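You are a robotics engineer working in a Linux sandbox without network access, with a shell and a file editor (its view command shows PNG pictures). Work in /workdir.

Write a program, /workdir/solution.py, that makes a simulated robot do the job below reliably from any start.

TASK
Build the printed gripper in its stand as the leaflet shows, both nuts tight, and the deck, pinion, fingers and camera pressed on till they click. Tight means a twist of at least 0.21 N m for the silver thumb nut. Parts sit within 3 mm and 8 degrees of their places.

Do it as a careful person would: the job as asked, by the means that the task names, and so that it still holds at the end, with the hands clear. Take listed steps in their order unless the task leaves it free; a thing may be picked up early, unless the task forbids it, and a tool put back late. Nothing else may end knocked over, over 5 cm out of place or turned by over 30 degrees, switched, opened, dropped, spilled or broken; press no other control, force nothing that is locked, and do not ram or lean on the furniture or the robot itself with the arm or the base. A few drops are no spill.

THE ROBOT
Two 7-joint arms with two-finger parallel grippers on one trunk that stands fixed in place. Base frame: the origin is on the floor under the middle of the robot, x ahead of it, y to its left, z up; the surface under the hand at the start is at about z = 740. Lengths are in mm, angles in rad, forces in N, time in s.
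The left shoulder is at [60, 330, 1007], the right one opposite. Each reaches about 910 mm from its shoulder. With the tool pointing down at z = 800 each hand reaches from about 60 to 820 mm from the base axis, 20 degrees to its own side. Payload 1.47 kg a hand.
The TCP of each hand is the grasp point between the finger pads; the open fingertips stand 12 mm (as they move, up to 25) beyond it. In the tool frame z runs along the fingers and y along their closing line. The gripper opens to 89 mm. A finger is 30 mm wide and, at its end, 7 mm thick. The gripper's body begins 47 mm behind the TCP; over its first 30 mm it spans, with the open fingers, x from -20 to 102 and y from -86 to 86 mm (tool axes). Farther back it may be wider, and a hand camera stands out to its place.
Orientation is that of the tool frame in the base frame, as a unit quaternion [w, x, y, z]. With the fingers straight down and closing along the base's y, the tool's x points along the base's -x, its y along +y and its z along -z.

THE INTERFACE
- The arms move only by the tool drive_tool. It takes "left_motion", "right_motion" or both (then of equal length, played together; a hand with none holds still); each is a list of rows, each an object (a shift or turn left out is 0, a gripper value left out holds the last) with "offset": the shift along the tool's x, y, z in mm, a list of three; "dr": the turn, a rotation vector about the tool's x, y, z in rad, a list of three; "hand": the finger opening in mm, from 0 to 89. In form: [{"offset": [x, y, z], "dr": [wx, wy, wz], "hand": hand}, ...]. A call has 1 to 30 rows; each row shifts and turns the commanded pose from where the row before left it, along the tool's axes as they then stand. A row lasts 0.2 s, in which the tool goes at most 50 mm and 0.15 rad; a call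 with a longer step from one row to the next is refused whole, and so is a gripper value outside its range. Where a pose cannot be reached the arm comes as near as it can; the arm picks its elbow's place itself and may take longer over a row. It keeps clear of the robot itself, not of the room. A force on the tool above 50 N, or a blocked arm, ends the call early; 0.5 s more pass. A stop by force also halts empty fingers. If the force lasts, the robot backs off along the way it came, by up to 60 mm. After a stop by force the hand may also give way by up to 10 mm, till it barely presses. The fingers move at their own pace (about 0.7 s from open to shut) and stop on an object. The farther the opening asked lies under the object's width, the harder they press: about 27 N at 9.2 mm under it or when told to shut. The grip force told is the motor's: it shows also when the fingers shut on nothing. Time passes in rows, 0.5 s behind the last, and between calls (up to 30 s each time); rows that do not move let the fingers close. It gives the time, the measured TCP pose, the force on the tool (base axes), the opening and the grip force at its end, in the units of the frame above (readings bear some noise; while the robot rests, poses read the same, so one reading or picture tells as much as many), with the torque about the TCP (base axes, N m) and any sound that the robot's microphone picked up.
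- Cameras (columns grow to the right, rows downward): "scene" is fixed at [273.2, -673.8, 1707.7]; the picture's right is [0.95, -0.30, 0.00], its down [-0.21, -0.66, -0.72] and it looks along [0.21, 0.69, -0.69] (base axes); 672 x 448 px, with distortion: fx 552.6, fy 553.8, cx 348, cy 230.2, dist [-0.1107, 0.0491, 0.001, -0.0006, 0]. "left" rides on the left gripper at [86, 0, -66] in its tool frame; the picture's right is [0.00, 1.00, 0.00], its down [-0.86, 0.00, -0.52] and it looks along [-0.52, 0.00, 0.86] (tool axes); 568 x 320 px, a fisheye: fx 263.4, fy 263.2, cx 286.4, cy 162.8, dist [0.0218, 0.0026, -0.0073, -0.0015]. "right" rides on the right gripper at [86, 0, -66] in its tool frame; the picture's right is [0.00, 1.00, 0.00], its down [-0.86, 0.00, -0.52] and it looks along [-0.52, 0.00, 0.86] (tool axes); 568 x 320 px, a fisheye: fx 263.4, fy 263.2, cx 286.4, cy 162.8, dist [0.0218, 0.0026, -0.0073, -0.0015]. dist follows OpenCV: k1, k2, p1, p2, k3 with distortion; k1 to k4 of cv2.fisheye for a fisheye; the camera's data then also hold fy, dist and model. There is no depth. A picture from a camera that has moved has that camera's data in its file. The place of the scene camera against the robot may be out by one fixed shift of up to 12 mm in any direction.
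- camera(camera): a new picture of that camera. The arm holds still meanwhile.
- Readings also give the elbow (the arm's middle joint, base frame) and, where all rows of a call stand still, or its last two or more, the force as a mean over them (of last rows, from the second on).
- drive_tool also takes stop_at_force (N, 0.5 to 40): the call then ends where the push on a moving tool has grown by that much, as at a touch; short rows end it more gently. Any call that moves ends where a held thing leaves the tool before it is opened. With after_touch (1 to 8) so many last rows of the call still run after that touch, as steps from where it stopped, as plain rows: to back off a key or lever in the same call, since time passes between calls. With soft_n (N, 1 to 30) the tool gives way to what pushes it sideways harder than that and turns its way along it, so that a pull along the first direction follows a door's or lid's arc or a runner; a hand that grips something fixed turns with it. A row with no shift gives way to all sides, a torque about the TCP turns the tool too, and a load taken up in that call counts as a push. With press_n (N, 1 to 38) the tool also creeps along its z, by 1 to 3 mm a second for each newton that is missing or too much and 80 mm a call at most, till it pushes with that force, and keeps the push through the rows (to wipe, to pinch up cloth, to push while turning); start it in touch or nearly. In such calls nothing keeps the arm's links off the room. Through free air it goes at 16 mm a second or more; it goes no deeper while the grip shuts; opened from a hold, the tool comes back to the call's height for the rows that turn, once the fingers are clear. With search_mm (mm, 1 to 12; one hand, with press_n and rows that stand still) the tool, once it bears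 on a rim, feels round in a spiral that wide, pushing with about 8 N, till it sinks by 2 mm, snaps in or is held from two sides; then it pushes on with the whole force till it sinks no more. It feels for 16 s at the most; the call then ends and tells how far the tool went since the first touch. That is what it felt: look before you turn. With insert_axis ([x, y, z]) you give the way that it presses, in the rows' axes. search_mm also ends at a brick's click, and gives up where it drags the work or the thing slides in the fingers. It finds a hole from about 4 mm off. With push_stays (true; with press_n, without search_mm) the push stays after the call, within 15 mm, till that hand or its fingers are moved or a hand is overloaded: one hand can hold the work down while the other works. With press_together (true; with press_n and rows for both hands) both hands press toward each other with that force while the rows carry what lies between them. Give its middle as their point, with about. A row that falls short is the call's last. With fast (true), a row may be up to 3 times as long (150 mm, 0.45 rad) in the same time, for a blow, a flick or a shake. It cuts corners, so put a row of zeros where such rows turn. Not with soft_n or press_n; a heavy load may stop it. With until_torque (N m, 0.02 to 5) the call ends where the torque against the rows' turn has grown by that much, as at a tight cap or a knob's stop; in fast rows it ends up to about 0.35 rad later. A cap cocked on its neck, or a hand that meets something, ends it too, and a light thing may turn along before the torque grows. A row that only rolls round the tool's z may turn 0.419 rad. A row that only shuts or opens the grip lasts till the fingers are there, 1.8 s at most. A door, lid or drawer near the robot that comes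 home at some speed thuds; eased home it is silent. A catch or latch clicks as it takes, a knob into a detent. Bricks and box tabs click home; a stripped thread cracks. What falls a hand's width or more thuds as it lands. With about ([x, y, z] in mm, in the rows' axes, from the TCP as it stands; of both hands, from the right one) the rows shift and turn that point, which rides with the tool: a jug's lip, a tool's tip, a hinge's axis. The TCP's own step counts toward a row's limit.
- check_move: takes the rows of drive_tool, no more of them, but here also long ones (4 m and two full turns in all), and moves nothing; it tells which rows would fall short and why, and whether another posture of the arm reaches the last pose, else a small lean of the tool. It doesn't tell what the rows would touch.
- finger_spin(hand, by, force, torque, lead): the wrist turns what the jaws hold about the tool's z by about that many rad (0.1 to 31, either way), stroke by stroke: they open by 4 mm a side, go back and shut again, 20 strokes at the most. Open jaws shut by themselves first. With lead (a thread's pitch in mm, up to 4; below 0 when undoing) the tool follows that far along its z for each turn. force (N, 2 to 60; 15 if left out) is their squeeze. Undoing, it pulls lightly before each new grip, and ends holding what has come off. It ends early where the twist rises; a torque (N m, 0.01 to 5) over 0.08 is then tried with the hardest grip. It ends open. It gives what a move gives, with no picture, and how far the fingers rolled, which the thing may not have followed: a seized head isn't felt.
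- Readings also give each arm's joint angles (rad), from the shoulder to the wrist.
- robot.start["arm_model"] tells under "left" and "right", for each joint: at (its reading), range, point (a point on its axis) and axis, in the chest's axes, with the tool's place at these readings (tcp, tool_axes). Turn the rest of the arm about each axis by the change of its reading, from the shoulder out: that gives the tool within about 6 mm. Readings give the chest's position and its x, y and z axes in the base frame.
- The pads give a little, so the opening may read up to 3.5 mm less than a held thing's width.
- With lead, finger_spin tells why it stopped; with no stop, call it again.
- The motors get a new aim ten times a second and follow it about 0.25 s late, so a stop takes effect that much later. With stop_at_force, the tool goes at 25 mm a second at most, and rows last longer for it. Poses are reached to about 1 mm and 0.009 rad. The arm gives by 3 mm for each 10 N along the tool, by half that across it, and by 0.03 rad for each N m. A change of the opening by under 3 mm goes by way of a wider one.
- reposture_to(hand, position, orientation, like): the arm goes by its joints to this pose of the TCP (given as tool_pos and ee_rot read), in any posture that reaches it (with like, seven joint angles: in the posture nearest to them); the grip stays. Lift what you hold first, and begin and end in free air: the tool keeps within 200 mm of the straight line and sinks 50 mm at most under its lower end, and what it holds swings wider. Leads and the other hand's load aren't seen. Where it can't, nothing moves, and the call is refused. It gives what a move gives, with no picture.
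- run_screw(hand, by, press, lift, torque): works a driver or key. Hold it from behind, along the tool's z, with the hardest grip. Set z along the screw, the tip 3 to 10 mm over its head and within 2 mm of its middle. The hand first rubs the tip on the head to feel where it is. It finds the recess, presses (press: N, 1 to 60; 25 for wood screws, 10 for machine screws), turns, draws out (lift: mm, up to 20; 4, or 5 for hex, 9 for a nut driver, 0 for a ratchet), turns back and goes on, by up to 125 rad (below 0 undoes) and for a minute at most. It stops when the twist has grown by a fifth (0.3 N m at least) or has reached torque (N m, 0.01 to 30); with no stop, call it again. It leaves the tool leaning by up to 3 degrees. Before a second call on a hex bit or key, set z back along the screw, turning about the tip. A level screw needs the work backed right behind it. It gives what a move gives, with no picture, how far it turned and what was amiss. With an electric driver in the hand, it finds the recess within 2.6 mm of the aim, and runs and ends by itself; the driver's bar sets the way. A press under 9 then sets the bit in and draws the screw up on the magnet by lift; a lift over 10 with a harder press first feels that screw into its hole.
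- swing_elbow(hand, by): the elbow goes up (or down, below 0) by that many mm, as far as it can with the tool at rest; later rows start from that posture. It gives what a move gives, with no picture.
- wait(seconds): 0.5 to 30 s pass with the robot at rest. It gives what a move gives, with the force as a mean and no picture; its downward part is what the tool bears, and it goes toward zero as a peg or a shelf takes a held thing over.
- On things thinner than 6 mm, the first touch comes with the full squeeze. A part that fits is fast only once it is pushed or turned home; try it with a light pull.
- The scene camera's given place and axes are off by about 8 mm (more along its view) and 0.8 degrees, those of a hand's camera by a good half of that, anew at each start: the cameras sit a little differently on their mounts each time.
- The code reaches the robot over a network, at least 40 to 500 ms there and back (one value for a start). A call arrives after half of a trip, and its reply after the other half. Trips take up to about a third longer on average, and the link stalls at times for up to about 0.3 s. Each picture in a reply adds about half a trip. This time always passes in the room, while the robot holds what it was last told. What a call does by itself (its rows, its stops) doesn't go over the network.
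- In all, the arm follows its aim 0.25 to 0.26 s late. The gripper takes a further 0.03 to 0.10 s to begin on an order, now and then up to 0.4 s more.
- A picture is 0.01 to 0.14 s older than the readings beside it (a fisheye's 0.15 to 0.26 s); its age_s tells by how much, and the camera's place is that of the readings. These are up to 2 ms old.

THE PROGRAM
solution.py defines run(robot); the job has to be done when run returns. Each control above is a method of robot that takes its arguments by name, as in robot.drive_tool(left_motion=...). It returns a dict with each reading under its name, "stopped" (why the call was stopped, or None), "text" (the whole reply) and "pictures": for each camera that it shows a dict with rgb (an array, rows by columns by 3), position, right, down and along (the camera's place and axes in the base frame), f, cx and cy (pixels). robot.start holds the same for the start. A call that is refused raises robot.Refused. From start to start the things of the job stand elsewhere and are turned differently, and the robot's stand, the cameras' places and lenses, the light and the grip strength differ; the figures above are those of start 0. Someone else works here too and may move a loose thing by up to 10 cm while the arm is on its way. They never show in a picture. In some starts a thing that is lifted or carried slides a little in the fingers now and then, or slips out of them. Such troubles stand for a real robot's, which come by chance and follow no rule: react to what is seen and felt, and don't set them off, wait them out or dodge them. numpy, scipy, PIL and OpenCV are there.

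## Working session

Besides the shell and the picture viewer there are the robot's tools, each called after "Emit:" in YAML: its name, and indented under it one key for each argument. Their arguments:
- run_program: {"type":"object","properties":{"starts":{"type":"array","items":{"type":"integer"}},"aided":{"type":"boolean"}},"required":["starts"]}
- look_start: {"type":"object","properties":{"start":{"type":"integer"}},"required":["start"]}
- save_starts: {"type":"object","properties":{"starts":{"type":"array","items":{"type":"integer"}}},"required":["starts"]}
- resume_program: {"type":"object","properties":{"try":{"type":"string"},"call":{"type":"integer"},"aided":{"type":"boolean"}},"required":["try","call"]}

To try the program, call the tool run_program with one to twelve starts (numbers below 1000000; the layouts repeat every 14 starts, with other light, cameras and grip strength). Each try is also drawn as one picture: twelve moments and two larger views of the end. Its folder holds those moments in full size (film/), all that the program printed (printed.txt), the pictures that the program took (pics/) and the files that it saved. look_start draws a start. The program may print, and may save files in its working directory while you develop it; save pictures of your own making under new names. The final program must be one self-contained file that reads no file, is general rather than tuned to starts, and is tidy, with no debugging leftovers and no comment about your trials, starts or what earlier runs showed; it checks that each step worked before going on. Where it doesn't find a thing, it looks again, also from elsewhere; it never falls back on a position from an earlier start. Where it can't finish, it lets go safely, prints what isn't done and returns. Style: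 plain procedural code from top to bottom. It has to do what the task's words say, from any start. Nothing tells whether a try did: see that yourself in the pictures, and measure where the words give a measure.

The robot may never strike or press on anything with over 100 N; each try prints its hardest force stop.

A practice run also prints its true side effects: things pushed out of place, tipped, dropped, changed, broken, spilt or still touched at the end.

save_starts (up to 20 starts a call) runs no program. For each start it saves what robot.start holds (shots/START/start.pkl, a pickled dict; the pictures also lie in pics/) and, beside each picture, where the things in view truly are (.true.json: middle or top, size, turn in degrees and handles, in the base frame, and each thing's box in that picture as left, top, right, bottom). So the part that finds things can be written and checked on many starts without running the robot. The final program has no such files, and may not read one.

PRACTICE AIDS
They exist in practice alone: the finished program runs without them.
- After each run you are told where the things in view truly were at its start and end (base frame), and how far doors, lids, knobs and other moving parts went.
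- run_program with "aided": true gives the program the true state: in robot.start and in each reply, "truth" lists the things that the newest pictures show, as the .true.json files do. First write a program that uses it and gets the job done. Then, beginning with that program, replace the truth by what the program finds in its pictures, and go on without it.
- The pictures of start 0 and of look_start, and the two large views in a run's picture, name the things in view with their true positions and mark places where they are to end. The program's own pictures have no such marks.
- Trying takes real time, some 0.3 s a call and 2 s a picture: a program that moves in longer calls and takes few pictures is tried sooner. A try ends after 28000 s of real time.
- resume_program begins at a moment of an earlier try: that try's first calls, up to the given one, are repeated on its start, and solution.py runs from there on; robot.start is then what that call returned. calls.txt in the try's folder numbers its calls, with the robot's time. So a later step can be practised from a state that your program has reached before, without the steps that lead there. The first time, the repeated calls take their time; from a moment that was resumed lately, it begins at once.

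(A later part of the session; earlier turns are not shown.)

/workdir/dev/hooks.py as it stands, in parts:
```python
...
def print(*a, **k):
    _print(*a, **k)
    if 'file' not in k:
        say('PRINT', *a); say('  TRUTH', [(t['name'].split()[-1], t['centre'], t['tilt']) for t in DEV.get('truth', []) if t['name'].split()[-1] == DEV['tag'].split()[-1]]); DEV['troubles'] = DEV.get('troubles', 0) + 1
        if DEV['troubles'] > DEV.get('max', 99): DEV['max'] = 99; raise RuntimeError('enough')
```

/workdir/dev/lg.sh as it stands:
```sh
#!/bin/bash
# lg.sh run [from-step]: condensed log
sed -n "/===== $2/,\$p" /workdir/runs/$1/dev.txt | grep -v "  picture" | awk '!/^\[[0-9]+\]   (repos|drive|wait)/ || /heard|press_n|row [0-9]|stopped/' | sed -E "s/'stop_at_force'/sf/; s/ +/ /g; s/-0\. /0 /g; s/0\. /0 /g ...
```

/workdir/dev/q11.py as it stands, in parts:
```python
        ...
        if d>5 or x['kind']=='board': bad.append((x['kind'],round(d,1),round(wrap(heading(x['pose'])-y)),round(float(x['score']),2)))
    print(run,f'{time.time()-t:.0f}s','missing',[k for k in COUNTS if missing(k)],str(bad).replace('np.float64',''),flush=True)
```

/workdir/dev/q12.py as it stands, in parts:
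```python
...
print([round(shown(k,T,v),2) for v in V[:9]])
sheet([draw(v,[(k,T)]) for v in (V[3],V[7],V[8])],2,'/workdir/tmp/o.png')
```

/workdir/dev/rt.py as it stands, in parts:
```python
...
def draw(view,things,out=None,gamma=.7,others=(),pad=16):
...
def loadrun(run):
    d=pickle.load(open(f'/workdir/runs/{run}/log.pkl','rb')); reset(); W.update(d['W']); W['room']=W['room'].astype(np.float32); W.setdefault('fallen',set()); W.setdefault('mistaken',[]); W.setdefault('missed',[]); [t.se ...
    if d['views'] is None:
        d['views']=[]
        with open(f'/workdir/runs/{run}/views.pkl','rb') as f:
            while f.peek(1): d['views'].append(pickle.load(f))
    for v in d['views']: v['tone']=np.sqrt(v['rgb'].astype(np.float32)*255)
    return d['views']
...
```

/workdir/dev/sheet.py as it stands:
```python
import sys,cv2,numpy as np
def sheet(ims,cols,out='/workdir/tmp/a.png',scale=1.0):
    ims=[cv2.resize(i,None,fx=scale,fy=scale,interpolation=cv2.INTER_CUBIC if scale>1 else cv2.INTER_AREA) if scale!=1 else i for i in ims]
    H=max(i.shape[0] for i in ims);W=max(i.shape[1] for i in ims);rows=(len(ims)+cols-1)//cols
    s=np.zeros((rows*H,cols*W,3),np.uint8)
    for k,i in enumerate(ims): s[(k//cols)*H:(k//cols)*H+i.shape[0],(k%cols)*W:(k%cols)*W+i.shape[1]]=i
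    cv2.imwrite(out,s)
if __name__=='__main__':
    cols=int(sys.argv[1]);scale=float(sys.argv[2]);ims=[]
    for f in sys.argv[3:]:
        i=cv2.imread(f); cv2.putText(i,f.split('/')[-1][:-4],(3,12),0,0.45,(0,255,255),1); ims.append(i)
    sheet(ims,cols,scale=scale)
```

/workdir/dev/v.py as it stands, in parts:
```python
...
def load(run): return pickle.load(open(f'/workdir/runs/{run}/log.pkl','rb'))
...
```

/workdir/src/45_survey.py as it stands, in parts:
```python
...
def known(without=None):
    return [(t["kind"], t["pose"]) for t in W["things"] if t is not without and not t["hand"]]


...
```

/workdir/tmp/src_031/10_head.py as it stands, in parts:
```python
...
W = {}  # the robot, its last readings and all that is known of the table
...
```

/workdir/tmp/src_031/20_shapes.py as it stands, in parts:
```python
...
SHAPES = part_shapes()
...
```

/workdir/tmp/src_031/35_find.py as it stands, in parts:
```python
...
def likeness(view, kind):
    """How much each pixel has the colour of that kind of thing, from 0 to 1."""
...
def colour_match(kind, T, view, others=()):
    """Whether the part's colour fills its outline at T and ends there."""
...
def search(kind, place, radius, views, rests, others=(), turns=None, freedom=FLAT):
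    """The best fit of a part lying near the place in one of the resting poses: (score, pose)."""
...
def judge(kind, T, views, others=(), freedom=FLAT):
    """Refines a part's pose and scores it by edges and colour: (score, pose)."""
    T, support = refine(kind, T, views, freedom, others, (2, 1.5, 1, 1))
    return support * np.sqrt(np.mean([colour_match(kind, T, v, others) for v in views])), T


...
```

Emit:
run_program:
  starts: [51,52,53,54,55,56,57]
  aided: true

```text
start 51: the program ran to its end; ended at 511 s after 381 calls; force stops 0; side effects: none; picture: runs/031_start51/film.png
truly, at the start (base frame, mm): motor case middle [562.0, 345.0, 764.0], turned 14.0 degrees; stepper motor middle [396.0, 30.0, 770.0], turned 8.0 degrees; deck cover middle [766.0, 210.0, 756.0], turned -94.0 degrees; camera mast middle [756.0, -121.0, 773.0], turned -76.0 degrees; driver board middle [652.0, 256.0, 746.0], turned 123.0 degrees; toothed rack middle [501.0, 378.0, 759.0], turned -81.0 degrees; rubber tip middle [507.0, 246.0, 752.0], turned 6.0 degrees; toothed rack middle [431.0, 270.0, 759.0], turned 142.0 degrees; rubber tip middle [505.0, 78.0, 752.0], turned 93.0 degrees; slide deck middle [726.0, 434.0, 755.0], turned 19.0 degrees; pinion middle [427.0, 197.0, 751.0], turned -146.0 degrees; wrist camera middle [688.0, 156.0, 753.0], turned 61.0 degrees; gripper finger middle [781.0, -221.0, 769.0], turned 14.0 degrees; silver thumb nut middle [439.0, 105.0, 751.0], turned -126.0 degrees; gripper finger middle [324.0, 67.0, 769.0], turned -144.0 degrees; silver thumb nut middle [518.0, 167.0, 751.0], turned 57.0 degrees
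truly, at the end (base frame, mm): motor case middle [562.0, 345.0, 764.0], turned 14.0 degrees; stepper motor middle [396.0, 30.0, 770.0], turned 8.0 degrees; deck cover middle [766.0, 210.0, 756.0], turned -94.0 degrees; camera mast middle [756.0, -121.0, 773.0], turned -76.0 degrees; driver board middle [652.0, 256.0, 746.0], turned 123.0 degrees; toothed rack middle [501.0, 378.0, 759.0], turned -81.0 degrees; rubber tip middle [507.0, 246.0, 752.0], turned 6.0 degrees; toothed rack middle [431.0, 270.0, 759.0], turned 142.0 degrees; rubber tip middle [505.0, 78.0, 752.0], turned 93.0 degrees; slide deck middle [726.0, 434.0, 755.0], turned 19.0 degrees; pinion middle [427.0, 197.0, 751.0], turned -146.0 degrees; wrist camera middle [688.0, 156.0, 753.0], turned 61.0 degrees; gripper finger middle [781.0, -221.0, 769.0], turned 14.0 degrees; silver thumb nut middle [439.0, 105.0, 751.0], turned -126.0 degrees; gripper finger middle [324.0, 67.0, 769.0], turned -144.0 degrees; silver thumb nut middle [518.0, 167.0, 751.0], turned 57.0 degrees
case: the board is not as it was
case: the board is not as it was
case: the board is not as it was
case: the board is not as it was
case: the board is not as it was
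case: the board is not as it was
case: the board is not as it was
FAILED the case could not be put in
undone ['case', 'motor', 'deck', 'pinion', 'back rack', 'front rack', 'cover', 'right nut', 'left nut', 'right finger', 'left finger', 'right tip', 'left tip', 'board', 'mast', 'camera']

start 52: the program ran to its end; ended at 4944 s after 3022 calls; force stops 0; side effects: gr camera is still touched; picture: runs/031_start52/film.png
truly, at the start (base frame, mm): motor case middle [541.0, 462.0, 764.0], turned -28.0 degrees; stepper motor middle [653.0, 350.0, 770.0], turned 150.0 degrees; deck cover middle [750.0, 199.0, 756.0], turned -74.0 degrees; camera mast middle [690.0, -62.0, 773.0], turned -85.0 degrees; driver board middle [624.0, -60.0, 746.0], turned -74.0 degrees; toothed rack middle [385.0, 202.0, 759.0], turned -32.0 degrees; rubber tip middle [625.0, 17.0, 752.0], turned -145.0 degrees; toothed rack middle [506.0, 224.0, 759.0], turned 173.0 degrees; rubber tip middle [390.0, 125.0, 752.0], turned 83.0 degrees; slide deck middle [748.0, 430.0, 755.0], turned -89.0 degrees; pinion middle [554.0, 537.0, 751.0], turned 78.0 degrees; wrist camera middle [549.0, 147.0, 753.0], turned -33.0 degrees; gripper finger middle [773.0, 59.0, 769.0], turned -170.0 degrees; silver thumb nut middle [562.0, 24.0, 751.0], turned -87.0 degrees; gripper finger middle [441.0, -26.0, 769.0], turned 131.0 degrees; silver thumb nut middle [803.0, -42.0, 751.0], turned -24.0 degrees
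truly, at the end (base frame, mm): deck cover middle [605.0, 240.0, 811.0], turned -90.0 degrees; camera mast middle [566.0, 240.0, 823.0], turned -88.0 degrees; driver board middle [642.0, 241.0, 813.0], turned -90.0 degrees; rubber tip middle [631.0, -36.0, 752.0], turned -164.0 degrees; toothed rack middle [371.0, 39.0, 748.0], turned 98.0 degrees; rubber tip middle [602.0, 221.0, 868.0], turned 89.0 degrees; slide deck middle [602.0, 240.0, 805.0], turned -90.0 degrees; pinion middle [605.0, 240.0, 807.0], turned 149.0 degrees; wrist camera middle [112.0, 252.0, 753.0], turned 110.0 degrees; gripper finger middle [773.0, 59.0, 769.0], turned -170.0 degrees; silver thumb nut middle [605.0, 166.0, 825.0], turned -30.0 degrees; gripper finger middle [613.0, 213.0, 847.0], turned -90.0 degrees; silver thumb nut middle [604.0, 314.0, 825.0], turned -16.0 degrees; cover rest middle [750.0, 199.0, 747.0], turned -74.0 degrees; brown mailer left front ear middle [486.0, -384.0, 741.0], turned to -0.0 degrees (shut 90.0, open 0.0); brown mailer front wall middle [485.0, -500.0, 741.0], turned to 0.0 degrees (shut 90.0, open 0.0)
truly, parts that move: brown mailer left front ear turns from 90 (shut) to 0 (open) degrees: -0 at the start, -0 to -0 on the way, -0 at the end; brown mailer front wall turns from 90 (shut) to 0 (open) degrees: 0 at the start, 0 to 0 on the way, 0 at the end
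back rack: dropped on purpose
front rack: the rack could not be taken
front rack: the rack could not be taken
front rack: the rack could not be taken
front rack: the rack could not be taken
front rack: the rack could not be taken
front rack: the rack could not be taken
front rack: the rack could not be taken
FAILED the front rack could not be put in
right nut: dropped on purpose
board: the board did not go in
board: the board is not as it was
board: the board is not as it was
board: the board did not go in
camera: dropped on purpose
 if DEV['troubles'] > DEV.get('max', 99): DEV['max'] = 99; raise RuntimeError('enough')
                                                              ^^^^^^^^^^^^^^^^^^^^^^^^^^^^
RuntimeError: enough

start 53: the program ran to its end; ended at 1794 s after 897 calls; force stops 0; side effects: none; picture: runs/031_start53/film.png
truly, at the start (base frame, mm): motor case middle [546.0, 182.0, 764.0], turned 97.0 degrees; stepper motor middle [638.0, 251.0, 770.0], turned 158.0 degrees; deck cover middle [799.0, 101.0, 756.0], turned -106.0 degrees; camera mast middle [835.0, -139.0, 773.0], turned -106.0 degrees; driver board middle [435.0, 10.0, 746.0], turned 133.0 degrees; toothed rack middle [389.0, 416.0, 759.0], turned 178.0 degrees; rubber tip middle [555.0, 110.0, 752.0], turned 176.0 degrees; toothed rack middle [652.0, 30.0, 759.0], turned 24.0 degrees; rubber tip middle [601.0, -26.0, 752.0], turned 21.0 degrees; slide deck middle [780.0, 296.0, 755.0], turned 83.0 degrees; pinion middle [682.0, 381.0, 751.0], turned -91.0 degrees; wrist camera middle [570.0, -160.0, 753.0], turned -110.0 degrees; gripper finger middle [749.0, -131.0, 769.0], turned 59.0 degrees; silver thumb nut middle [717.0, 21.0, 751.0], turned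 162.0 degrees; gripper finger middle [542.0, 18.0, 769.0], turned 68.0 degrees; silver thumb nut middle [647.0, -130.0, 751.0], turned 113.0 degrees
truly, at the end (base frame, mm): motor case middle [655.0, 140.0, 772.0], turned -90.0 degrees; deck cover middle [655.0, 139.0, 811.0], turned 89.0 degrees; camera mast middle [617.0, 140.0, 823.0], turned -91.0 degrees; driver board middle [691.0, 140.0, 813.0], turned -90.0 degrees; rubber tip middle [657.0, 160.0, 868.0], turned 89.0 degrees; rubber tip middle [653.0, 120.0, 868.0], turned 88.0 degrees; slide deck middle [652.0, 140.0, 805.0], turned -90.0 degrees; pinion middle [654.0, 140.0, 807.0], turned -1.0 degrees; wrist camera middle [617.0, 140.0, 856.0], turned -81.0 degrees; gripper finger middle [647.0, 167.0, 847.0], turned 89.0 degrees; silver thumb nut middle [654.0, 66.0, 825.0], turned 161.0 degrees; gripper finger middle [663.0, 112.0, 847.0], turned -91.0 degrees; silver thumb nut middle [655.0, 214.0, 825.0], turned 88.0 degrees; brown mailer left front ear middle [536.0, -484.0, 741.0], turned to -0.0 degrees (shut 90.0, open 0.0); address label middle [626.0, -285.0, 815.0], turned -90.0 degrees; brown mailer front wall middle [535.0, -600.0, 741.0], turned to 0.0 degrees (shut 90.0, open 0.0)
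truly, parts that move: brown mailer left front ear turns from 90 (shut) to 0 (open) degrees: -0 at the start, -0 to -0 on the way, -0 at the end; brown mailer front wall turns from 90 (shut) to 0 (open) degrees: 0 at the start, 0 to 0 on the way, 0 at the end
deck: dropped on purpose
right finger: dropped on purpose
undone []

start 54: the program ran to its end; ended at 2796 s after 1579 calls; force stops 0; side effects: none; picture: runs/031_start54/film.png
truly, at the start (base frame, mm): motor case middle [501.0, 310.0, 764.0], turned 65.0 degrees; stepper motor middle [375.0, 402.0, 770.0], turned 77.0 degrees; deck cover middle [720.0, 97.0, 756.0], turned -84.0 degrees; camera mast middle [719.0, -101.0, 773.0], turned -103.0 degrees; driver board middle [538.0, -116.0, 746.0], turned 119.0 degrees; toothed rack middle [563.0, 398.0, 759.0], turned -134.0 degrees; rubber tip middle [473.0, 82.0, 752.0], turned -22.0 degrees; toothed rack middle [459.0, 191.0, 759.0], turned -11.0 degrees; rubber tip middle [408.0, 55.0, 752.0], turned 65.0 degrees; slide deck middle [755.0, 377.0, 755.0], turned -84.0 degrees; pinion middle [779.0, 243.0, 751.0], turned -106.0 degrees; wrist camera middle [534.0, 32.0, 753.0], turned 36.0 degrees; gripper finger middle [732.0, -204.0, 769.0], turned 179.0 degrees; silver thumb nut middle [538.0, 230.0, 751.0], turned -10.0 degrees; gripper finger middle [475.0, -203.0, 769.0], turned 67.0 degrees; silver thumb nut middle [651.0, 239.0, 751.0], turned -152.0 degrees
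truly, at the end (base frame, mm): deck cover middle [606.0, 140.0, 811.0], turned -90.0 degrees; camera mast middle [567.0, 139.0, 823.0], turned -86.0 degrees; driver board middle [448.0, 92.0, 746.0], turned 1.0 degrees; rubber tip middle [608.0, 159.0, 868.0], turned -88.0 degrees; rubber tip middle [603.0, 120.0, 868.0], turned -88.0 degrees; slide deck middle [603.0, 140.0, 805.0], turned -89.0 degrees; pinion middle [606.0, 140.0, 807.0], turned -1.0 degrees; wrist camera middle [567.0, 139.0, 856.0], turned 140.0 degrees; gripper finger middle [597.0, 167.0, 847.0], turned 92.0 degrees; silver thumb nut middle [606.0, 66.0, 825.0], turned 10.0 degrees; gripper finger middle [614.0, 113.0, 847.0], turned -88.0 degrees; silver thumb nut middle [604.0, 214.0, 825.0], turned -59.0 degrees; brown mailer left front ear middle [486.0, -484.0, 741.0], turned to -0.0 degrees (shut 90.0, open 0.0); address label middle [576.0, -285.0, 815.0], turned -90.0 degrees; brown mailer left inner wall middle [575.0, -406.0, 741.0], turned to 0.0 degrees (shut 90.0, open 0.0); brown mailer front wall middle [485.0, -600.0, 741.0], turned to 0.0 degrees (shut 90.0, open 0.0)
truly, parts that move: brown mailer left front ear turns from 90 (shut) to 0 (open) degrees: -0 at the start, -0 to -0 on the way, -0 at the end; brown mailer left inner wall turns from 90 (shut) to 0 (open) degrees: 0 at the start, 0 to 0 on the way, 0 at the end; brown mailer front wall turns from 90 (shut) to 0 (open) degrees: 0 at the start, 0 to 0 on the way, 0 at the end
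deck: the deck slipped out of the fingers
right tip: the tip slipped out of the fingers
left tip: the tip did not go in
left tip: the tip did not go in
board: dropped on purpose
board: the board slipped out of the fingers
board: the board is not as it was
board: the board did not go in
board: the board is not as it was
board: the board is not as it was
board: the board is not as it was
FAILED the board could not be put in
undone ['board']

start 55: the program ran to its end; ended at 1979 s after 940 calls; force stops 0; side effects: none; picture: runs/031_start55/film.png
truly, at the start (base frame, mm): motor case middle [599.0, 379.0, 764.0], turned 57.0 degrees; stepper motor middle [547.0, 156.0, 770.0], turned -28.0 degrees; deck cover middle [824.0, 70.0, 756.0], turned -80.0 degrees; camera mast middle [711.0, 33.0, 773.0], turned -119.0 degrees; driver board middle [737.0, -73.0, 746.0], turned -127.0 degrees; toothed rack middle [670.0, 454.0, 759.0], turned -162.0 degrees; rubber tip middle [483.0, 204.0, 752.0], turned -49.0 degrees; toothed rack middle [613.0, 469.0, 759.0], turned 104.0 degrees; rubber tip middle [617.0, 300.0, 752.0], turned -137.0 degrees; slide deck middle [814.0, 404.0, 755.0], turned -100.0 degrees; pinion middle [521.0, 306.0, 751.0], turned 85.0 degrees; wrist camera middle [798.0, -147.0, 753.0], turned -76.0 degrees; gripper finger middle [432.0, 316.0, 769.0], turned 104.0 degrees; silver thumb nut middle [636.0, 29.0, 751.0], turned -20.0 degrees; gripper finger middle [605.0, 86.0, 769.0], turned 27.0 degrees; silver thumb nut middle [556.0, 217.0, 751.0], turned -94.0 degrees
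truly, at the end (base frame, mm): motor case middle [655.0, 190.0, 772.0], turned -90.0 degrees; deck cover middle [655.0, 191.0, 811.0], turned -90.0 degrees; camera mast middle [617.0, 190.0, 823.0], turned -92.0 degrees; driver board middle [691.0, 190.0, 813.0], turned -90.0 degrees; toothed rack middle [671.0, 181.0, 815.0], turned -90.0 degrees; rubber tip middle [657.0, 208.0, 868.0], turned 89.0 degrees; rubber tip middle [652.0, 171.0, 868.0], turned 93.0 degrees; slide deck middle [652.0, 190.0, 805.0], turned -90.0 degrees; pinion middle [655.0, 190.0, 807.0], turned 178.0 degrees; wrist camera middle [617.0, 190.0, 856.0], turned -75.0 degrees; gripper finger middle [647.0, 217.0, 847.0], turned 89.0 degrees; silver thumb nut middle [654.0, 116.0, 825.0], turned 9.0 degrees; gripper finger middle [662.0, 163.0, 847.0], turned -90.0 degrees; silver thumb nut middle [655.0, 264.0, 825.0], turned 9.0 degrees; brown mailer left front ear middle [536.0, -434.0, 741.0], turned to -0.0 degrees (shut 90.0, open 0.0); brown mailer front wall middle [535.0, -550.0, 741.0], turned to 0.0 degrees (shut 90.0, open 0.0)
truly, parts that move: brown mailer left front ear turns from 90 (shut) to 0 (open) degrees: -0 at the start, -0 to -0 on the way, -0 at the end; brown mailer front wall turns from 90 (shut) to 0 (open) degrees: 0 at the start, 0 to 0 on the way, 0 at the end
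back rack: the rack slipped out of the fingers
cover: dropped on purpose
left nut: dropped on purpose
undone []

start 56: the program ran to its end; ended at 2727 s after 1575 calls; force stops 0; side effects: gr mast is still touched; picture: runs/031_start56/film.png
truly, at the start (base frame, mm): motor case middle [453.0, 391.0, 764.0], turned 92.0 degrees; stepper motor middle [681.0, 48.0, 770.0], turned -40.0 degrees; deck cover middle [756.0, 124.0, 756.0], turned -88.0 degrees; camera mast middle [767.0, -107.0, 773.0], turned -78.0 degrees; driver board middle [509.0, -21.0, 746.0], turned -180.0 degrees; toothed rack middle [559.0, 35.0, 759.0], turned 11.0 degrees; rubber tip middle [431.0, 187.0, 752.0], turned 28.0 degrees; toothed rack middle [485.0, 84.0, 759.0], turned 2.0 degrees; rubber tip middle [502.0, 270.0, 752.0], turned -103.0 degrees; slide deck middle [708.0, 379.0, 755.0], turned -84.0 degrees; pinion middle [429.0, 294.0, 751.0], turned 73.0 degrees; wrist camera middle [424.0, 98.0, 753.0], turned -171.0 degrees; gripper finger middle [569.0, 297.0, 769.0], turned -104.0 degrees; silver thumb nut middle [567.0, -14.0, 751.0], turned 158.0 degrees; gripper finger middle [408.0, -95.0, 769.0], turned -45.0 degrees; silver thumb nut middle [683.0, 112.0, 751.0], turned -18.0 degrees
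truly, at the end (base frame, mm): motor case middle [676.0, 12.0, 770.0], turned -75.0 degrees; stepper motor middle [667.0, 9.0, 776.0], turned -75.0 degrees; deck cover middle [644.0, 3.0, 792.0], turned -75.0 degrees; camera mast middle [566.0, 140.0, 839.0], turned 0.0 degrees; driver board middle [489.0, 85.0, 746.0], turned 1.0 degrees; toothed rack middle [629.0, 10.0, 780.0], turned 105.0 degrees; rubber tip middle [672.0, -90.0, 749.0], turned 24.0 degrees; toothed rack middle [652.0, -5.0, 807.0], turned -74.0 degrees; rubber tip middle [602.0, -29.0, 820.0], turned -74.0 degrees; slide deck middle [648.0, 4.0, 786.0], turned -74.0 degrees; pinion middle [647.0, 4.0, 789.0], turned -38.0 degrees; wrist camera middle [424.0, 98.0, 753.0], turned -171.0 degrees; gripper finger middle [626.0, -31.0, 818.0], turned -74.0 degrees; silver thumb nut middle [613.0, 72.0, 799.0], turned -171.0 degrees; gripper finger middle [601.0, 21.0, 803.0], turned 106.0 degrees; silver thumb nut middle [653.0, -71.0, 800.0], turned -21.0 degrees
cover: no cover was seen
cover: reposture_to was refused: it found no way there; nothing moved
left nut: the fingers did not get hold of the nut
right tip: the tip slipped out of the fingers
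board: dropped on purpose
board: the board did not go in
board: the board is not as it was
board: the board is not as it was
board: the board is not as it was
board: the board is not as it was
board: the board is not as it was
FAILED the board could not be put in
mast: the mast is not as it was
mast: the mast did not go in
mast: the mast did not go in
 if DEV['troubles'] > DEV.get('max', 99): DEV['max'] = 99; raise RuntimeError('enough')
                                                              ^^^^^^^^^^^^^^^^^^^^^^^^^^^^
RuntimeError: enough

start 57: the program ran to its end; ended at 2094 s after 1284 calls; force stops 0; side effects: gr mast is still touched; picture: runs/031_start57/film.png
truly, at the start (base frame, mm): motor case middle [483.0, 301.0, 764.0], turned 116.0 degrees; stepper motor middle [564.0, 354.0, 770.0], turned 4.0 degrees; deck cover middle [748.0, 122.0, 756.0], turned -96.0 degrees; camera mast middle [695.0, -92.0, 773.0], turned -76.0 degrees; driver board middle [471.0, -23.0, 746.0], turned -169.0 degrees; toothed rack middle [491.0, 408.0, 759.0], turned -46.0 degrees; rubber tip middle [555.0, 251.0, 752.0], turned 106.0 degrees; toothed rack middle [656.0, 70.0, 759.0], turned 137.0 degrees; rubber tip middle [665.0, 211.0, 752.0], turned 54.0 degrees; slide deck middle [715.0, 336.0, 755.0], turned 45.0 degrees; pinion middle [498.0, 118.0, 751.0], turned 91.0 degrees; wrist camera middle [588.0, 20.0, 753.0], turned -8.0 degrees; gripper finger middle [447.0, 200.0, 769.0], turned 69.0 degrees; silver thumb nut middle [500.0, 50.0, 751.0], turned 121.0 degrees; gripper finger middle [516.0, -228.0, 769.0], turned -154.0 degrees; silver thumb nut middle [648.0, -159.0, 751.0], turned -102.0 degrees
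truly, at the end (base frame, mm): motor case middle [595.0, 140.0, 777.0], turned -91.0 degrees; stepper motor middle [585.0, 140.0, 781.0], turned 179.0 degrees; deck cover middle [559.0, 141.0, 793.0], turned 89.0 degrees; camera mast middle [567.0, 141.0, 848.0], turned -94.0 degrees; driver board middle [240.0, 38.0, 746.0], turned -124.0 degrees; toothed rack middle [561.0, 131.0, 809.0], turned -91.0 degrees; rubber tip middle [503.0, 162.0, 813.0], turned 88.0 degrees; rubber tip middle [506.0, 123.0, 812.0], turned -91.0 degrees; slide deck middle [564.0, 141.0, 788.0], turned -91.0 degrees; wrist camera middle [588.0, 20.0, 753.0], turned -8.0 degrees; gripper finger middle [528.0, 114.0, 814.0], turned -91.0 degrees; silver thumb nut middle [545.0, 67.0, 798.0], turned 125.0 degrees; gripper finger middle [521.0, 169.0, 796.0], turned 89.0 degrees; silver thumb nut middle [548.0, 215.0, 798.0], turned -112.0 degrees; cover rest middle [748.0, 122.0, 747.0], turned -96.0 degrees; parts block middle [688.0, -63.0, 746.0], turned -76.0 degrees
motor: the motor is not as it was
front rack: no rack was seen
board: dropped on purpose
board: no board was seen
board: no board was seen
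board: no board was seen
board: the left arm was stopped on its way: stopped (left hand): the arm was blocked; the commanded pose is now the measured one
board: no board was seen
board: no board was seen
FAILED the board could not be put in
mast: the left hand was stopped: stopped in row 7 (left hand): the force on the tool changed by as much as was asked; the commanded pose now lies on the row's line, as far along as the tool got
mast: the left hand was stopped: stopped in row 6 (left hand): the force on the tool changed by as much as was asked; the commanded pose now lies on the row's line, as far along as the tool got
mast: the left hand was stopped: stopped in row 7 (left hand): the force on the tool changed by as much as was asked; the commanded pose now lies on the row's line, as far along as the tool got
mast: the left hand was stopped: stopped in row 7 (left hand): the force on the tool changed by as much as was asked; the commanded pose now lies on the row's line, as far along as the tool got
mast: the left hand was stopped: stopped in row 7 (left hand): the force on the tool changed by as much as was asked; the commanded pose now lies on the row's line, as far along as the tool got
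 if DEV['troubles'] > DEV.get('max', 99): DEV['max'] = 99; raise RuntimeError('enough')
                                                              ^^^^^^^^^^^^^^^^^^^^^^^^^^^^
RuntimeError: enough
```

```bash
cd /workdir; f() { dev/lg.sh $1 "$2" 170 | grep -v "^\[[0-9]*\] picture" | sed 's/np.float64//g'; }; f 031_start51 case | head -8; echo; f 031_start52 "front rack" | head -9; echo; f 031_start52 board | head -22; echo; f 031_start57 board | grep -v "found" | head -32
```

```text
[59] ===== case
[59] plan_fetch board 0s ('left', 'tilt', 15, 'w', 36, 'to', array([473., -10.]), 'lean', 90)
[64] PRINT case: the board is not as it was
[64] TRUTH [('case', [562.0, 345.0, 764.0], 0)]
[100] found 1s [('deck', [725.0, 436.0], 0, 0.83), ('board', [635.0, 244.0], 90, 0.78), ('rack', [501.0, 377.0], 0, 0.78), ('cover', [767.0, 209.0], 0, 0.75), ('case', [5
[110] study board 1s 0.72 [653. 255. 747.] lean 90 TRUE [([652.0, 256.0, 746.0], 90)]
[110] plan_fetch board 0s ('left', 'tilt', 15, 'w', 36, 'to', array([473., -10.]), 'lean', 90)
[115] PRINT case: the board is not as it was

[278] ===== front rack
[278] plan_fetch rack 2s ('left', 'tilt', 2, 'w', (12.800000000000004), 'to', array([471., 70.]), 'lean', 148)
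[282] inspect rack 0.69 [567. 62.] lean 148 moved 0.2
[293] drive l n=12 {sf: 3} [472.4, 76.2, 771.1] F [-0.1, -0.1, 0.7] M [0.03, 0.01, -0.01] w 12.6 19.1 row 12: TOUCH 
[305] study rack 6s 0.73 [471. 80 748.] lean 148 TRUE [([622.0, 230.0, 815.0], 0), ([472.0, 79.0, 748.0], 149)]
[305] plan_fetch rack 5s ('left', 'tilt', 15, 'w', (12.800000000000004), 'to', array([371., 30.]), 'lean', 148)
[310] inspect rack 0.78 [472. 70.] lean 148 moved 0.3
[321] drive l n=12 {sf: 3} [373.0, 30.9, 775.6] F [0.1, -0.4, 0.8] M [0.05, -0.02, 0.01] w 13.2 21.8 row 9: TOUCH 
[333] study rack 5s 0.71 [371. 39. 748.] lean 148 TRUE [([622.0, 230.0, 815.0], 0), ([372.0, 39.0, 748.0], 149)]

[2402] ===== board
[2402] plan_fetch board 1s ('right', 'tilt', 0, 'w', (40.0), 'to', array([510., 20.]), 'lean', 90)
[2407] inspect board 0.59 [642. -76.] lean 90 moved 0.5
[2418] drive r n=12 {sf: 3} [491.0, 19.3, 765.9] F [0.1, 0.1, 0.0] M [0.01, 0.0, 0.01] w 40.0 19.5 row 10 (right hand): TOUCH 
[2424] inspect board 0.77 [510 21.] lean 90 moved 0.9
[2451] line_up [ 0.5 -0.1 -0.5]
[2454] drive l n=23 {sf: 5} [653.5, 239.7, 853.6] F [-1.1, 0.5, 1.6] M [0.08, 0.05, 0.03] w 35.9 20.0 row 11: TOUCH 
[2454] off [ 1.5 -0.7 12.3]
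[2456] is_caught False 0.1 [('left_force', [-0.5, -0.7, 0.0]), ('left_mean force', [0.21, 0.13, -0.06]), ('left_finger_force', 19.9)]
[2456] off [ 0.3 -0.3 17.1]
[2459] drive l n=23 {sf: 5} [652.9, 240.2, 853.7] F [0.3, 0.5, 1.3] M [-0.01, 0.02, -0.01] w 35.9 19.9 row 10: TOUCH 
[2459] off [ 1.1 0 12.4]
[2461] is_caught False 0.1 [('left_force', [-0.3, -0.2, 0.0]), ('left_mean force', [-0.06, -0.49, 0.12]), ('left_finger_force', 19.9)]
[2461] off [ 0.3 0.3 18.1]
[2464] drive l n=23 {sf: 5} [651.9, 240.5, 853.6] F [0.7, 0.2, 0.7] M [0.01, -0.02, 0.03] w 35.9 20.3 row 9: TOUCH 
[2464] off [-0.3 0.3 12.4]
[2466] is_caught False 0.1 [('left_force', [0.2, -0.1, 0.7]), ('left_mean force', [-0.05, -0.27, 0.2]), ('left_finger_force', 20.2)]
[2466] off [-0.9 0.5 18.4]
[2469] drive l n=23 {sf: 5} [652.6, 239.2, 853.5] F [0.3, -0.6, 1.6] M [0.03, 0.0, -0.02] w 35.9 20.1 row 11: TOUCH 
[2469] off [ 0.7 -0.9 12.2]
[2471] is_caught False 0.1 [('left_force', [0.1, -0.5, -0.6]), ('left_mean force', [-0.09, 0.07, -0.3]), ('left_finger_force', 20.1)]
[2471] off [-0.7 -0.6 17.6]

[690] ===== board
[695] inspect board 0.85 [475. -43.] lean 90 moved 1.2
[722] line_up [ 0.4 -0.1 0.2]
[723] DROP board
[725] PRINT board: dropped on purpose
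[725] TRUTH [('board', [240.0, 38.0, 746.0], 90)]
[780] find_fallen 9s [] TRUE [([240.0, 38.0, 746.0], 90)]
[780] PRINT board: no board was seen
[780] TRUTH [('board', [240.0, 38.0, 746.0], 90)]
[834] find_fallen 9s [] TRUE [([240.0, 38.0, 746.0], 90)]
[834] PRINT board: no board was seen
[834] TRUTH [('board', [240.0, 38.0, 746.0], 90)]
[889] find_fallen 9s [] TRUE [([240.0, 38.0, 746.0], 90)]
[889] PRINT board: no board was seen
[889] TRUTH [('board', [240.0, 38.0, 746.0], 90)]
[907] repos l n=0 [363.6, 264.4, 982.6] F [0.1, -0.5, 0.5] M [-0.01, 0.08, 0.03] w 88.7 0.0 stopped: the arm was blocked the left forearm leant on something, up to 44 N= 
[907] PRINT board: the left arm was stopped on its way: stopped (left hand): the arm was blocked; the commanded pose is now the measured one
[907] TRUTH [('board', [240.0, 38.0, 746.0], 90)]
[962] find_fallen 10s [] TRUE [([240.0, 38.0, 746.0], 90)]
[962] PRINT board: no board was seen
[962] TRUTH [('board', [240.0, 38.0, 746.0], 90)]
[1016] find_fallen 9s [] TRUE [([240.0, 38.0, 746.0], 90)]
[1016] PRINT board: no board was seen
[1016] TRUTH [('board', [240.0, 38.0, 746.0], 90)]
[1016] PRINT FAILED the board could not be put in
[1016] TRUTH [('board', [240.0, 38.0, 746.0], 90)]
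[1020] ===== mast
[1020] plan_fetch mast 0s ('right', 'tilt', 0, 'w', 12, 'to', array([470., 20.]), 'lean', 0)
[1025] inspect mast 0.82 [695. -93.] lean 0 moved 0.6
[1036] drive r n=12 {sf: 3} [470.0, 21.2, 792.8] F [0.2, -0.6, -0.3] M [-0.01, 0.0, 0.0] w 12.0 27.6 row 9 (right hand): TOUCH stops so far=1
[1043] inspect mast 0.71 [470 21.] lean 0 moved 0.9
[1052] line_up [ 0 0 -0.]
```

```bash
cd /workdir; f() { dev/lg.sh $1 "$2" 170 | grep -v "^\[[0-9]*\] picture" | sed 's/np.float64//g'; }; f 031_start56 cover | head -22; echo; f 031_start56 board | grep -v "is_caught False\| off \|n=[0-9]* {sf: 5}" | head -40; echo; f 031_start54 "left tip" | grep -v "is_caught False\|n=[0-9]* {sf: 5}" | head -16; for s in 51 52 53 54 55 56 57; do grep CHECKPOINT runs/031_start$s/dev.txt | sed -n '1p;$p' | cut -c1-70 | tr '\n' ' '; echo; done
```

```text
[259] ===== cover
[259] PRINT cover: no cover was seen
[259] TRUTH [('cover', [541.0, 135.0, 747.0], 9)]
[295] found 5s [('finger', [570.0, 297.0], 0, 0.8), ('board', [510.0, -41.0], 90, 0.79), ('tip', [432.0, 187.0], 0, 0.77), ('tip', [503.0, 270.0], 0, 0.73), ('mast', [767
[306] study cover 5s 0.58 [541. 136. 743.] lean 0 TRUE [([541.0, 135.0, 747.0], 9)]
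[306] plan_fetch cover 8s None
[306] plan_fetch tip 0s ('left', 'tilt', 0, 'w', 22.7, 'to', array([410., 0.]), 'lean', 0)
[310] inspect tip 0.84 [503. 270.] lean 0 moved 0.2
[321] drive l n=12 {sf: 3} [409.9, -0.7, 767.1] F [-0.1, 0.1, 0.4] M [-0.01, 0.03, 0.0] w 23.0 27.5 row 10: TOUCH 
[323] plan_fetch cover 3s None
[323] plan_fetch nut 0s ('left', 'tilt', 0, 'w', 28, 'to', array([ 510., -120.]), 'lean', 0)
[327] inspect nut 0.66 [568. -14.] lean 0 moved 0.6
[338] drive l n=12 {sf: 3} [510.1, -120.8, 769.3] F [-0.1, -0.8, 0.0] M [-0.03, -0.01, 0.0] w 27.6 24.4 row 10: TOUCH 
[340] plan_fetch cover 1s ('right', 'tilt', 60, 'w', (54.0), 'to', array([370., 300.]), 'lean', 0)
[345] inspect cover 0.55 [541. 135.] lean 0 moved 0.7
[352] SLIDE IN cover True 16 tilt 60
[354] LOST reposture_to reposture_to was refused: it found no way there; nothing moved None [259.7, 324.4, 999.3] [528.7, 65.4, 1060.6] 559.2
[355] LOST reposture_to reposture_to was refused: it found no way there; nothing moved None [259.7, 324.6, 999.3] [422.9, 112.8, 977.3] 562.1
[356] LOST reposture_to reposture_to was refused: it found no way there; nothing moved None [259.7, 324.5, 999.3] [388.8, 173.4, 1007.6] 564.0
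[357] LOST reposture_to reposture_to was refused: it found no way there; nothing moved None [259.7, 324.6, 999.3] [355.0, 216.0, 1033.1] 565.3
[357] PRINT cover: reposture_to was refused: it found no way there; nothing moved
[357] TRUTH [('cover', [420.0, 246.0, 997.0], 23)]

[803] ===== board
[808] inspect board 0.81 [509. -42.] lean 90 moved 0.8
[835] line_up [ 0.6 -0.1 -0.3]
[836] DROP board
[838] PRINT board: dropped on purpose
[838] TRUTH [('board', [506.0, 52.0, 746.0], 90)]
[874] found 2s [('mast', [768.0, -107.0], 0, 0.67), ('block', [761.0, -77.0], 0, 0.64), ('camera', [425.0, 98.0], 0, 0.59), ('board', [496.0, 35.0], 90, 0.7)] missing []
[886] study board 18s 0.37 [507. 52. 747.] lean 90 TRUE [([506.0, 52.0, 746.0], 90)]
[891] inspect board 0.77 [495. 35.] lean 90 moved 1.6
[895] inspect board 0.73 [495. 35.] lean 90 moved 0.1
[922] line_up [ 0 0 -0.]
[947] line_up [ 0 0 -0.]
[972] line_up [ 0 0 -0.]
[993] PRINT board: the board did not go in
[993] TRUTH [('board', [641.0, 142.0, 830.0], 0)]
[1003] drive l n=12 {sf: 3} [489.5, 29.8, 789.5] F [-0.9, -0.3, 0.4] M [0.01, -0.01, -0.02] w 36.2 25.2 row 7: TOUCH 
[1039] found 2s [('mast', [767.0, -107.0], 0, 0.72), ('block', [760.0, -76.0], 0, 0.71), ('camera', [425.0, 99.0], 0, 0.59), ('board', [490.0, 105.0], 90, 0.8)] missing [
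[1051] study board 17s 0.54 [490 85. 747.] lean 90 TRUE [([489.0, 85.0, 746.0], 90)]
[1056] PRINT board: the board is not as it was
[1056] TRUTH [('board', [489.0, 85.0, 746.0], 90)]
[1092] found 0s [('board', [490.0, 105.0], 90, 0.79), ('mast', [767.0, -107.0], 0, 0.67), ('block', [761.0, -77.0], 0, 0.67), ('camera', [425.0, 99.0], 0, 0.58)] missing 
[1104] study board 18s 0.39 [490 85. 747.] lean 90 TRUE [([489.0, 85.0, 746.0], 90)]
[1109] PRINT board: the board is not as it was
[1109] TRUTH [('board', [489.0, 85.0, 746.0], 90)]
[1145] found 0s [('board', [489.0, 105.0], 90, 0.74), ('mast', [768.0, -107.0], 0, 0.72), ('block', [760.0, -76.0], 0, 0.7), ('camera', [425.0, 99.0], 0, 0.58)] missing [
[1157] study board 18s 0.38 [490 85. 747.] lean 90 TRUE [([489.0, 85.0, 746.0], 90)]
[1162] PRINT board: the board is not as it was
[1162] TRUTH [('board', [489.0, 85.0, 746.0], 90)]
[1198] found 0s [('board', [490.0, 105.0], 90, 0.81), ('mast', [768.0, -107.0], 0, 0.69), ('block', [761.0, -76.0], 0, 0.68), ('camera', [425.0, 98.0], 0, 0.57)] missing 
[1210] study board 18s 0.41 [490 85. 747.] lean 90 TRUE [([489.0, 85.0, 746.0], 90)]
[1215] PRINT board: the board is not as it was
[1215] TRUTH [('board', [489.0, 85.0, 746.0], 90)]
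[1251] found 0s [('board', [490.0, 105.0], 90, 0.7), ('mast', [767.0, -107.0], 0, 0.69), ('block', [760.0, -76.0], 0, 0.68), ('camera', [425.0, 99.0], 0, 0.58)] missing [
[1262] study board 14s 0.41 [490 85. 747.] lean 90 TRUE [([489.0, 85.0, 746.0], 90)]
[1267] PRINT board: the board is not as it was
[1267] TRUTH [('board', [489.0, 85.0, 746.0], 90)]
[1267] PRINT FAILED the board could not be put in
[1267] TRUTH [('board', [489.0, 85.0, 746.0], 90)]
[1271] ===== mast
[1271] plan_fetch mast 0s ('right', 'tilt', 15, 'w', 12, 'to', array([490., 0.]), 'lean', 0)

[562] ===== left tip
[562] plan_fetch tip 1s ('right', 'tilt', 30, 'w', (16.8), 'to', array([450., 20.]), 'lean', 0)
[567] inspect tip 0.69 [613. -68.] lean 90 moved 1.7
[574] LOST reposture_to reposture_to was refused: it found no way there; nothing moved None [259.0, 326.3, 998.9] [592.8, -84.5, 899.8] 1251.2
[581] drive r n=12 {sf: 3} [459.9, 3.5, 768.6] F [-0.6, -0.1, 1.0] M [0.0, 0.01, -0.04] w 17.2 26.2 row 7 (right hand): TOUCH 
[594] study tip 2s 0.73 [451. 19. 752.] lean 180 TRUE []
[594] plan_fetch tip 2s ('left', 'tilt', 30, 'w', (16.8), 'to', array([450., 8.]), 'lean', 90)
[598] inspect tip 0.76 [452. 19.] lean 180 moved 0.6
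[611] drive l n=12 {sf: 3} [448.8, 2.9, 766.3] F [0.3, -0.6, 0.9] M [0.01, -0.02, 0.02] w 17.0 24.1 row 11: TOUCH 
[625] study tip 2s 0.65 [449. 17. 752.] lean 0 TRUE [([448.0, 19.0, 752.0], 90), ([604.0, 121.0, 868.0], 2)]
[629] inspect tip 0.62 [449. 17.] lean 0 moved 0.3
[639] line_up [-0.3 -1.1 0 ]
[642] off [-0.1 0 22.1]
[643] drive l n=7 {'press_n': 10, 'soft_n': 2} [610.3, 159.3, 907.3] F [0.2, 0.8, 10.0] M [0.03, 0.04, -0.01] w 24.7 27.7 
[644] off [ 1.9 -0.2 21.8]
[646] off [ 2.1 -0.8 27.3]
[59] CHECKPOINT ready cpu 12s 222 MB 17:40:45 [59] CHECKPOINT ready cpu 12s 222 MB 17:40:45 
[59] CHECKPOINT ready cpu 13s 223 MB 17:40:37 [3001] CHECKPOINT mast cpu 586s 267 MB 19:58:20 
[53] CHECKPOINT ready cpu 13s 214 MB 17:40:27 [889] CHECKPOINT camera cpu 200s 269 MB 18:31:04 
[59] CHECKPOINT ready cpu 14s 224 MB 17:41:08 [1570] CHECKPOINT camera cpu 182s 253 MB 18:55:06 
[59] CHECKPOINT ready cpu 13s 222 MB 17:41:05 [932] CHECKPOINT camera cpu 232s 306 MB 18:32:21 
[59] CHECKPOINT ready cpu 12s 224 MB 17:40:52 [803] CHECKPOINT lefttip cpu 133s 274 MB 18:21:34 
[59] CHECKPOINT ready cpu 13s 224 MB 17:40:34 [690] CHECKPOINT lefttip cpu 94s 248 MB 18:18:21 
```

```bash
cd /workdir/dev; cat > q14.py <<'E'
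from rt import *
import sys,re
run=sys.argv[1]; last=None
with open(f'/workdir/runs/{run}/views.pkl','rb') as f:
    i=-1
    while f.peek(1):
        v=pickle.load(f); i+=1
        d=[(x['centre'],x['tilt']) for x in v['truth'] or [] if x['name']=='slide deck']
        if d and i>100 and d[0][1]<4: last=i
        if d and i>100 and d[0][1]>=4: print(run,'fine at',last,'toppled at',i,d); break
L=open(f'/workdir/runs/{run}/dev.txt').read().split('\n'); a=[n for n,l in enumerate(L) if f'picture {last}:' in l][0]; b=[n for n,l in enumerate(L) if f'picture {i}:' in l][0]
print('\n'.join(l[:200] for l in L[a-2:b+1][:34]))
E
python3 q14.py 031_start56 & python3 q14.py 031_start57 > ../tmp/a.txt; wait; cat ../tmp/a.txt; grep -E "^\[90[0-7]\]" ../runs/031_start57/dev.txt | cut -c1-200
```

```text
031_start56 fine at 176 toppled at 177 [([564.0, 140.0, 788.0], 67)]
[832]   repos l n=0  [651.1, 141.8, 939.3] F [0.5, -0.3, 0.4] M [0.01, -0.03, -0.01] w 36.5 25.0  
[833]   repos l n=0  [651.4, 141.3, 902.8] F [0.9, 0.1, -0.6] M [0.0, -0.01, -0.01] w 36.5 25.1  
[835]   picture 176:board
[835] line_up [ 0.6 -0.1 -0.3]
[836]   drive l n=6  [554.6, 186.2, 911.7] F [0.2, 0.2, -0.4] M [0.0, -0.02, 0.05] w 36.5 25.2  
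[836] DROP board
[838] PRINT board: dropped on purpose
[838]   TRUTH [('board', [506.0, 52.0, 746.0], 90)]
[839]   repos l n=0  [554.7, 186.2, 911.6] F [0.9, -0.1, 0.8] M [-0.02, 0.03, 0.01] w 60.7 0.0  
[840]   drive l n=1  [554.7, 186.2, 911.5] F [0.3, -0.2, 0.2] M [0.01, 0.0, -0.01] w 68.7 0.1  
[841]   repos r n=0  [259.9, -369.8, 930.0] F [0.3, -1.0, -1.0] M [-0.03, -0.03, -0.02] w 52.2 0.1  
[842]   drive r n=1  [259.9, -369.8, 929.9] F [0.4, -0.3, 0.1] M [0.05, 0.0, 0.0] w 60.1 0.0  
[843]   drive l n=1  [554.7, 186.2, 911.6] F [0.8, -0.7, -0.4] M [0.04, -0.02, 0.05] w 89.1 0.1  
[844]   drive r n=1  [259.9, -369.8, 929.9] F [0.0, -0.7, 0.1] M [-0.03, 0.02, 0.01] w 88.7 0.1  
[845]   repos l n=0  [259.6, 325.3, 998.9] F [-0.5, -0.1, 0.6] M [0.01, 0.01, -0.01] w 89.1 0.0  
[846]   repos r n=0  [380.6, -159.8, 933.4] F [0.1, -0.5, -0.5] M [0.02, 0.02, -0.01] w 88.7 0.0  
[848]   picture 177:board
031_start57 fine at 149 toppled at 150 [([563.0, 141.0, 788.0], 67)]
[719]   repos l n=0  [652.0, 139.7, 939.8] F [0.1, 0.3, -0.2] M [0.01, 0.02, -0.02] w 36.1 25.7  
[720]   repos l n=0  [652.1, 139.2, 902.5] F [-0.5, 0.3, -0.1] M [-0.04, -0.03, 0.03] w 36.1 25.6  
[722]   picture 149:board
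[722] line_up [ 0.4 -0.1  0.2]
[723]   drive l n=8  [493.9, 141.1, 911.4] F [-0.2, 0.3, -0.3] M [0.0, -0.03, -0.01] w 36.1 24.8  
[723] DROP board
[725] PRINT board: dropped on purpose
[725]   TRUTH [('board', [240.0, 38.0, 746.0], 90)]
[726]   repos l n=0  [494.3, 141.0, 911.7] F [0.1, 1.0, -0.4] M [-0.02, -0.01, -0.02] w 60.8 0.0  
[727]   drive l n=1  [494.3, 141.0, 911.7] F [0.0, -0.3, 0.0] M [0.02, -0.02, -0.02] w 68.8 0.1  
[728]   repos r n=0  [260.5, -370.8, 931.9] F [0.2, 1.0, -0.5] M [-0.01, -0.02, -0.02] w 51.9 0.1  
[729]   drive r n=1  [260.5, -370.8, 931.9] F [0.0, 0.3, 0.8] M [0.01, 0.05, 0.01] w 60.1 0.1  
[730]   drive l n=1  [494.3, 141.0, 911.7] F [-0.3, -0.3, 0.9] M [0.03, -0.01, -0.01] w 88.7 0.1  
[731]   drive r n=1  [260.5, -370.8, 931.9] F [0.3, 0.2, -0.8] M [0.01, -0.02, 0.01] w 88.7 0.0  
[732]   repos l n=0  [260.1, 324.2, 999.6] F [-0.1, -0.4, -1.2] M [0.0, 0.0, -0.01] w 88.7 0.0  
[733]   repos r n=0  [380.8, -160.8, 934.8] F [0.8, -0.1, 0.3] M [0.02, 0.04, 0.02] w 88.7 0.1  
[735]   picture 150:board
[900]   repos r n=0  [578.4, -129.6, 933.8] F [0.7, -0.1, 0.5] M [0.0, -0.02, 0.01] w 88.7 0.1  
[902]   picture 196:board
[903]   repos r n=0  [749.1, -130.1, 933.5] F [0.9, 1.3, 0.0] M [0.01, 0.03, -0.07] w 88.7 0.2  
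[905]   picture 197:board
[906]   repos r n=0  [259.2, -370.2, 930.6] F [-0.7, 0.0, 0.7] M [0.0, 0.0, 0.0] w 88.7 0.1  
[907]   repos l n=0  [363.6, 264.4, 982.6] F [0.1, -0.5, 0.5] M [-0.01, 0.08, 0.03] w 88.7 0.0 stopped: the arm was blocked the left forearm leant on something, up to 44 N= | stops so far=1
[907] PRINT board: the left arm was stopped on its way: stopped (left hand): the arm was blocked; the commanded pose is now the measured one
[907]   TRUTH [('board', [240.0, 38.0, 746.0], 90)]
```

```bash
cd /workdir/dev; cat > q15.py <<'E'
from rt import *
import rt,re
ims=[]
for run,call in (('031_start51',64),('031_start56',1056),('031_start54',0)):
    L=open(f'/workdir/runs/{run}/dev.txt').read()
    if not call: call=re.findall(r'\[(\d+)\] PRINT board: the board is not as it was',L)[-1]
    i=int(re.search(rf'\[{call}\] +picture (\d+)',L)[1]); V=loadrun(run); v=V[i]; W['things']=[dict(t) for t in v['things']]; th=[t for t in W['things'] if t['kind']=='board'][0]; del V
    s,T=judge('board',th['pose'],[v],known(th)); a=colour_match('board',T,v,known(th)); cs=rt.coloured_skin; rt.coloured_skin=lambda k:SHAPES[k]['skin']; b=colour_match('board',T,v,known(th)); rt.coloured_skin=cs
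    print(run,s,a,b,th['perched']); ims.append(draw(v,[('board',T)],260,pad=60)); w=dict(v,rgb=np.repeat((likeness(v,'board')*255).astype(np.uint8)[...,None],3,2)); ims.append(draw(w,[('board',T)],260,pad=60))
sheet(ims,6,'/workdir/tmp/o.png')
E
python3 q15.py
```

```text
031_start51 0.25765904642331694 0.15261683 0.5732061 False
031_start56 0.05627809277509841 0.013396979 0.23172285 False
031_start54 0.05961029926580242 0.00789813 0.49699867 False
```

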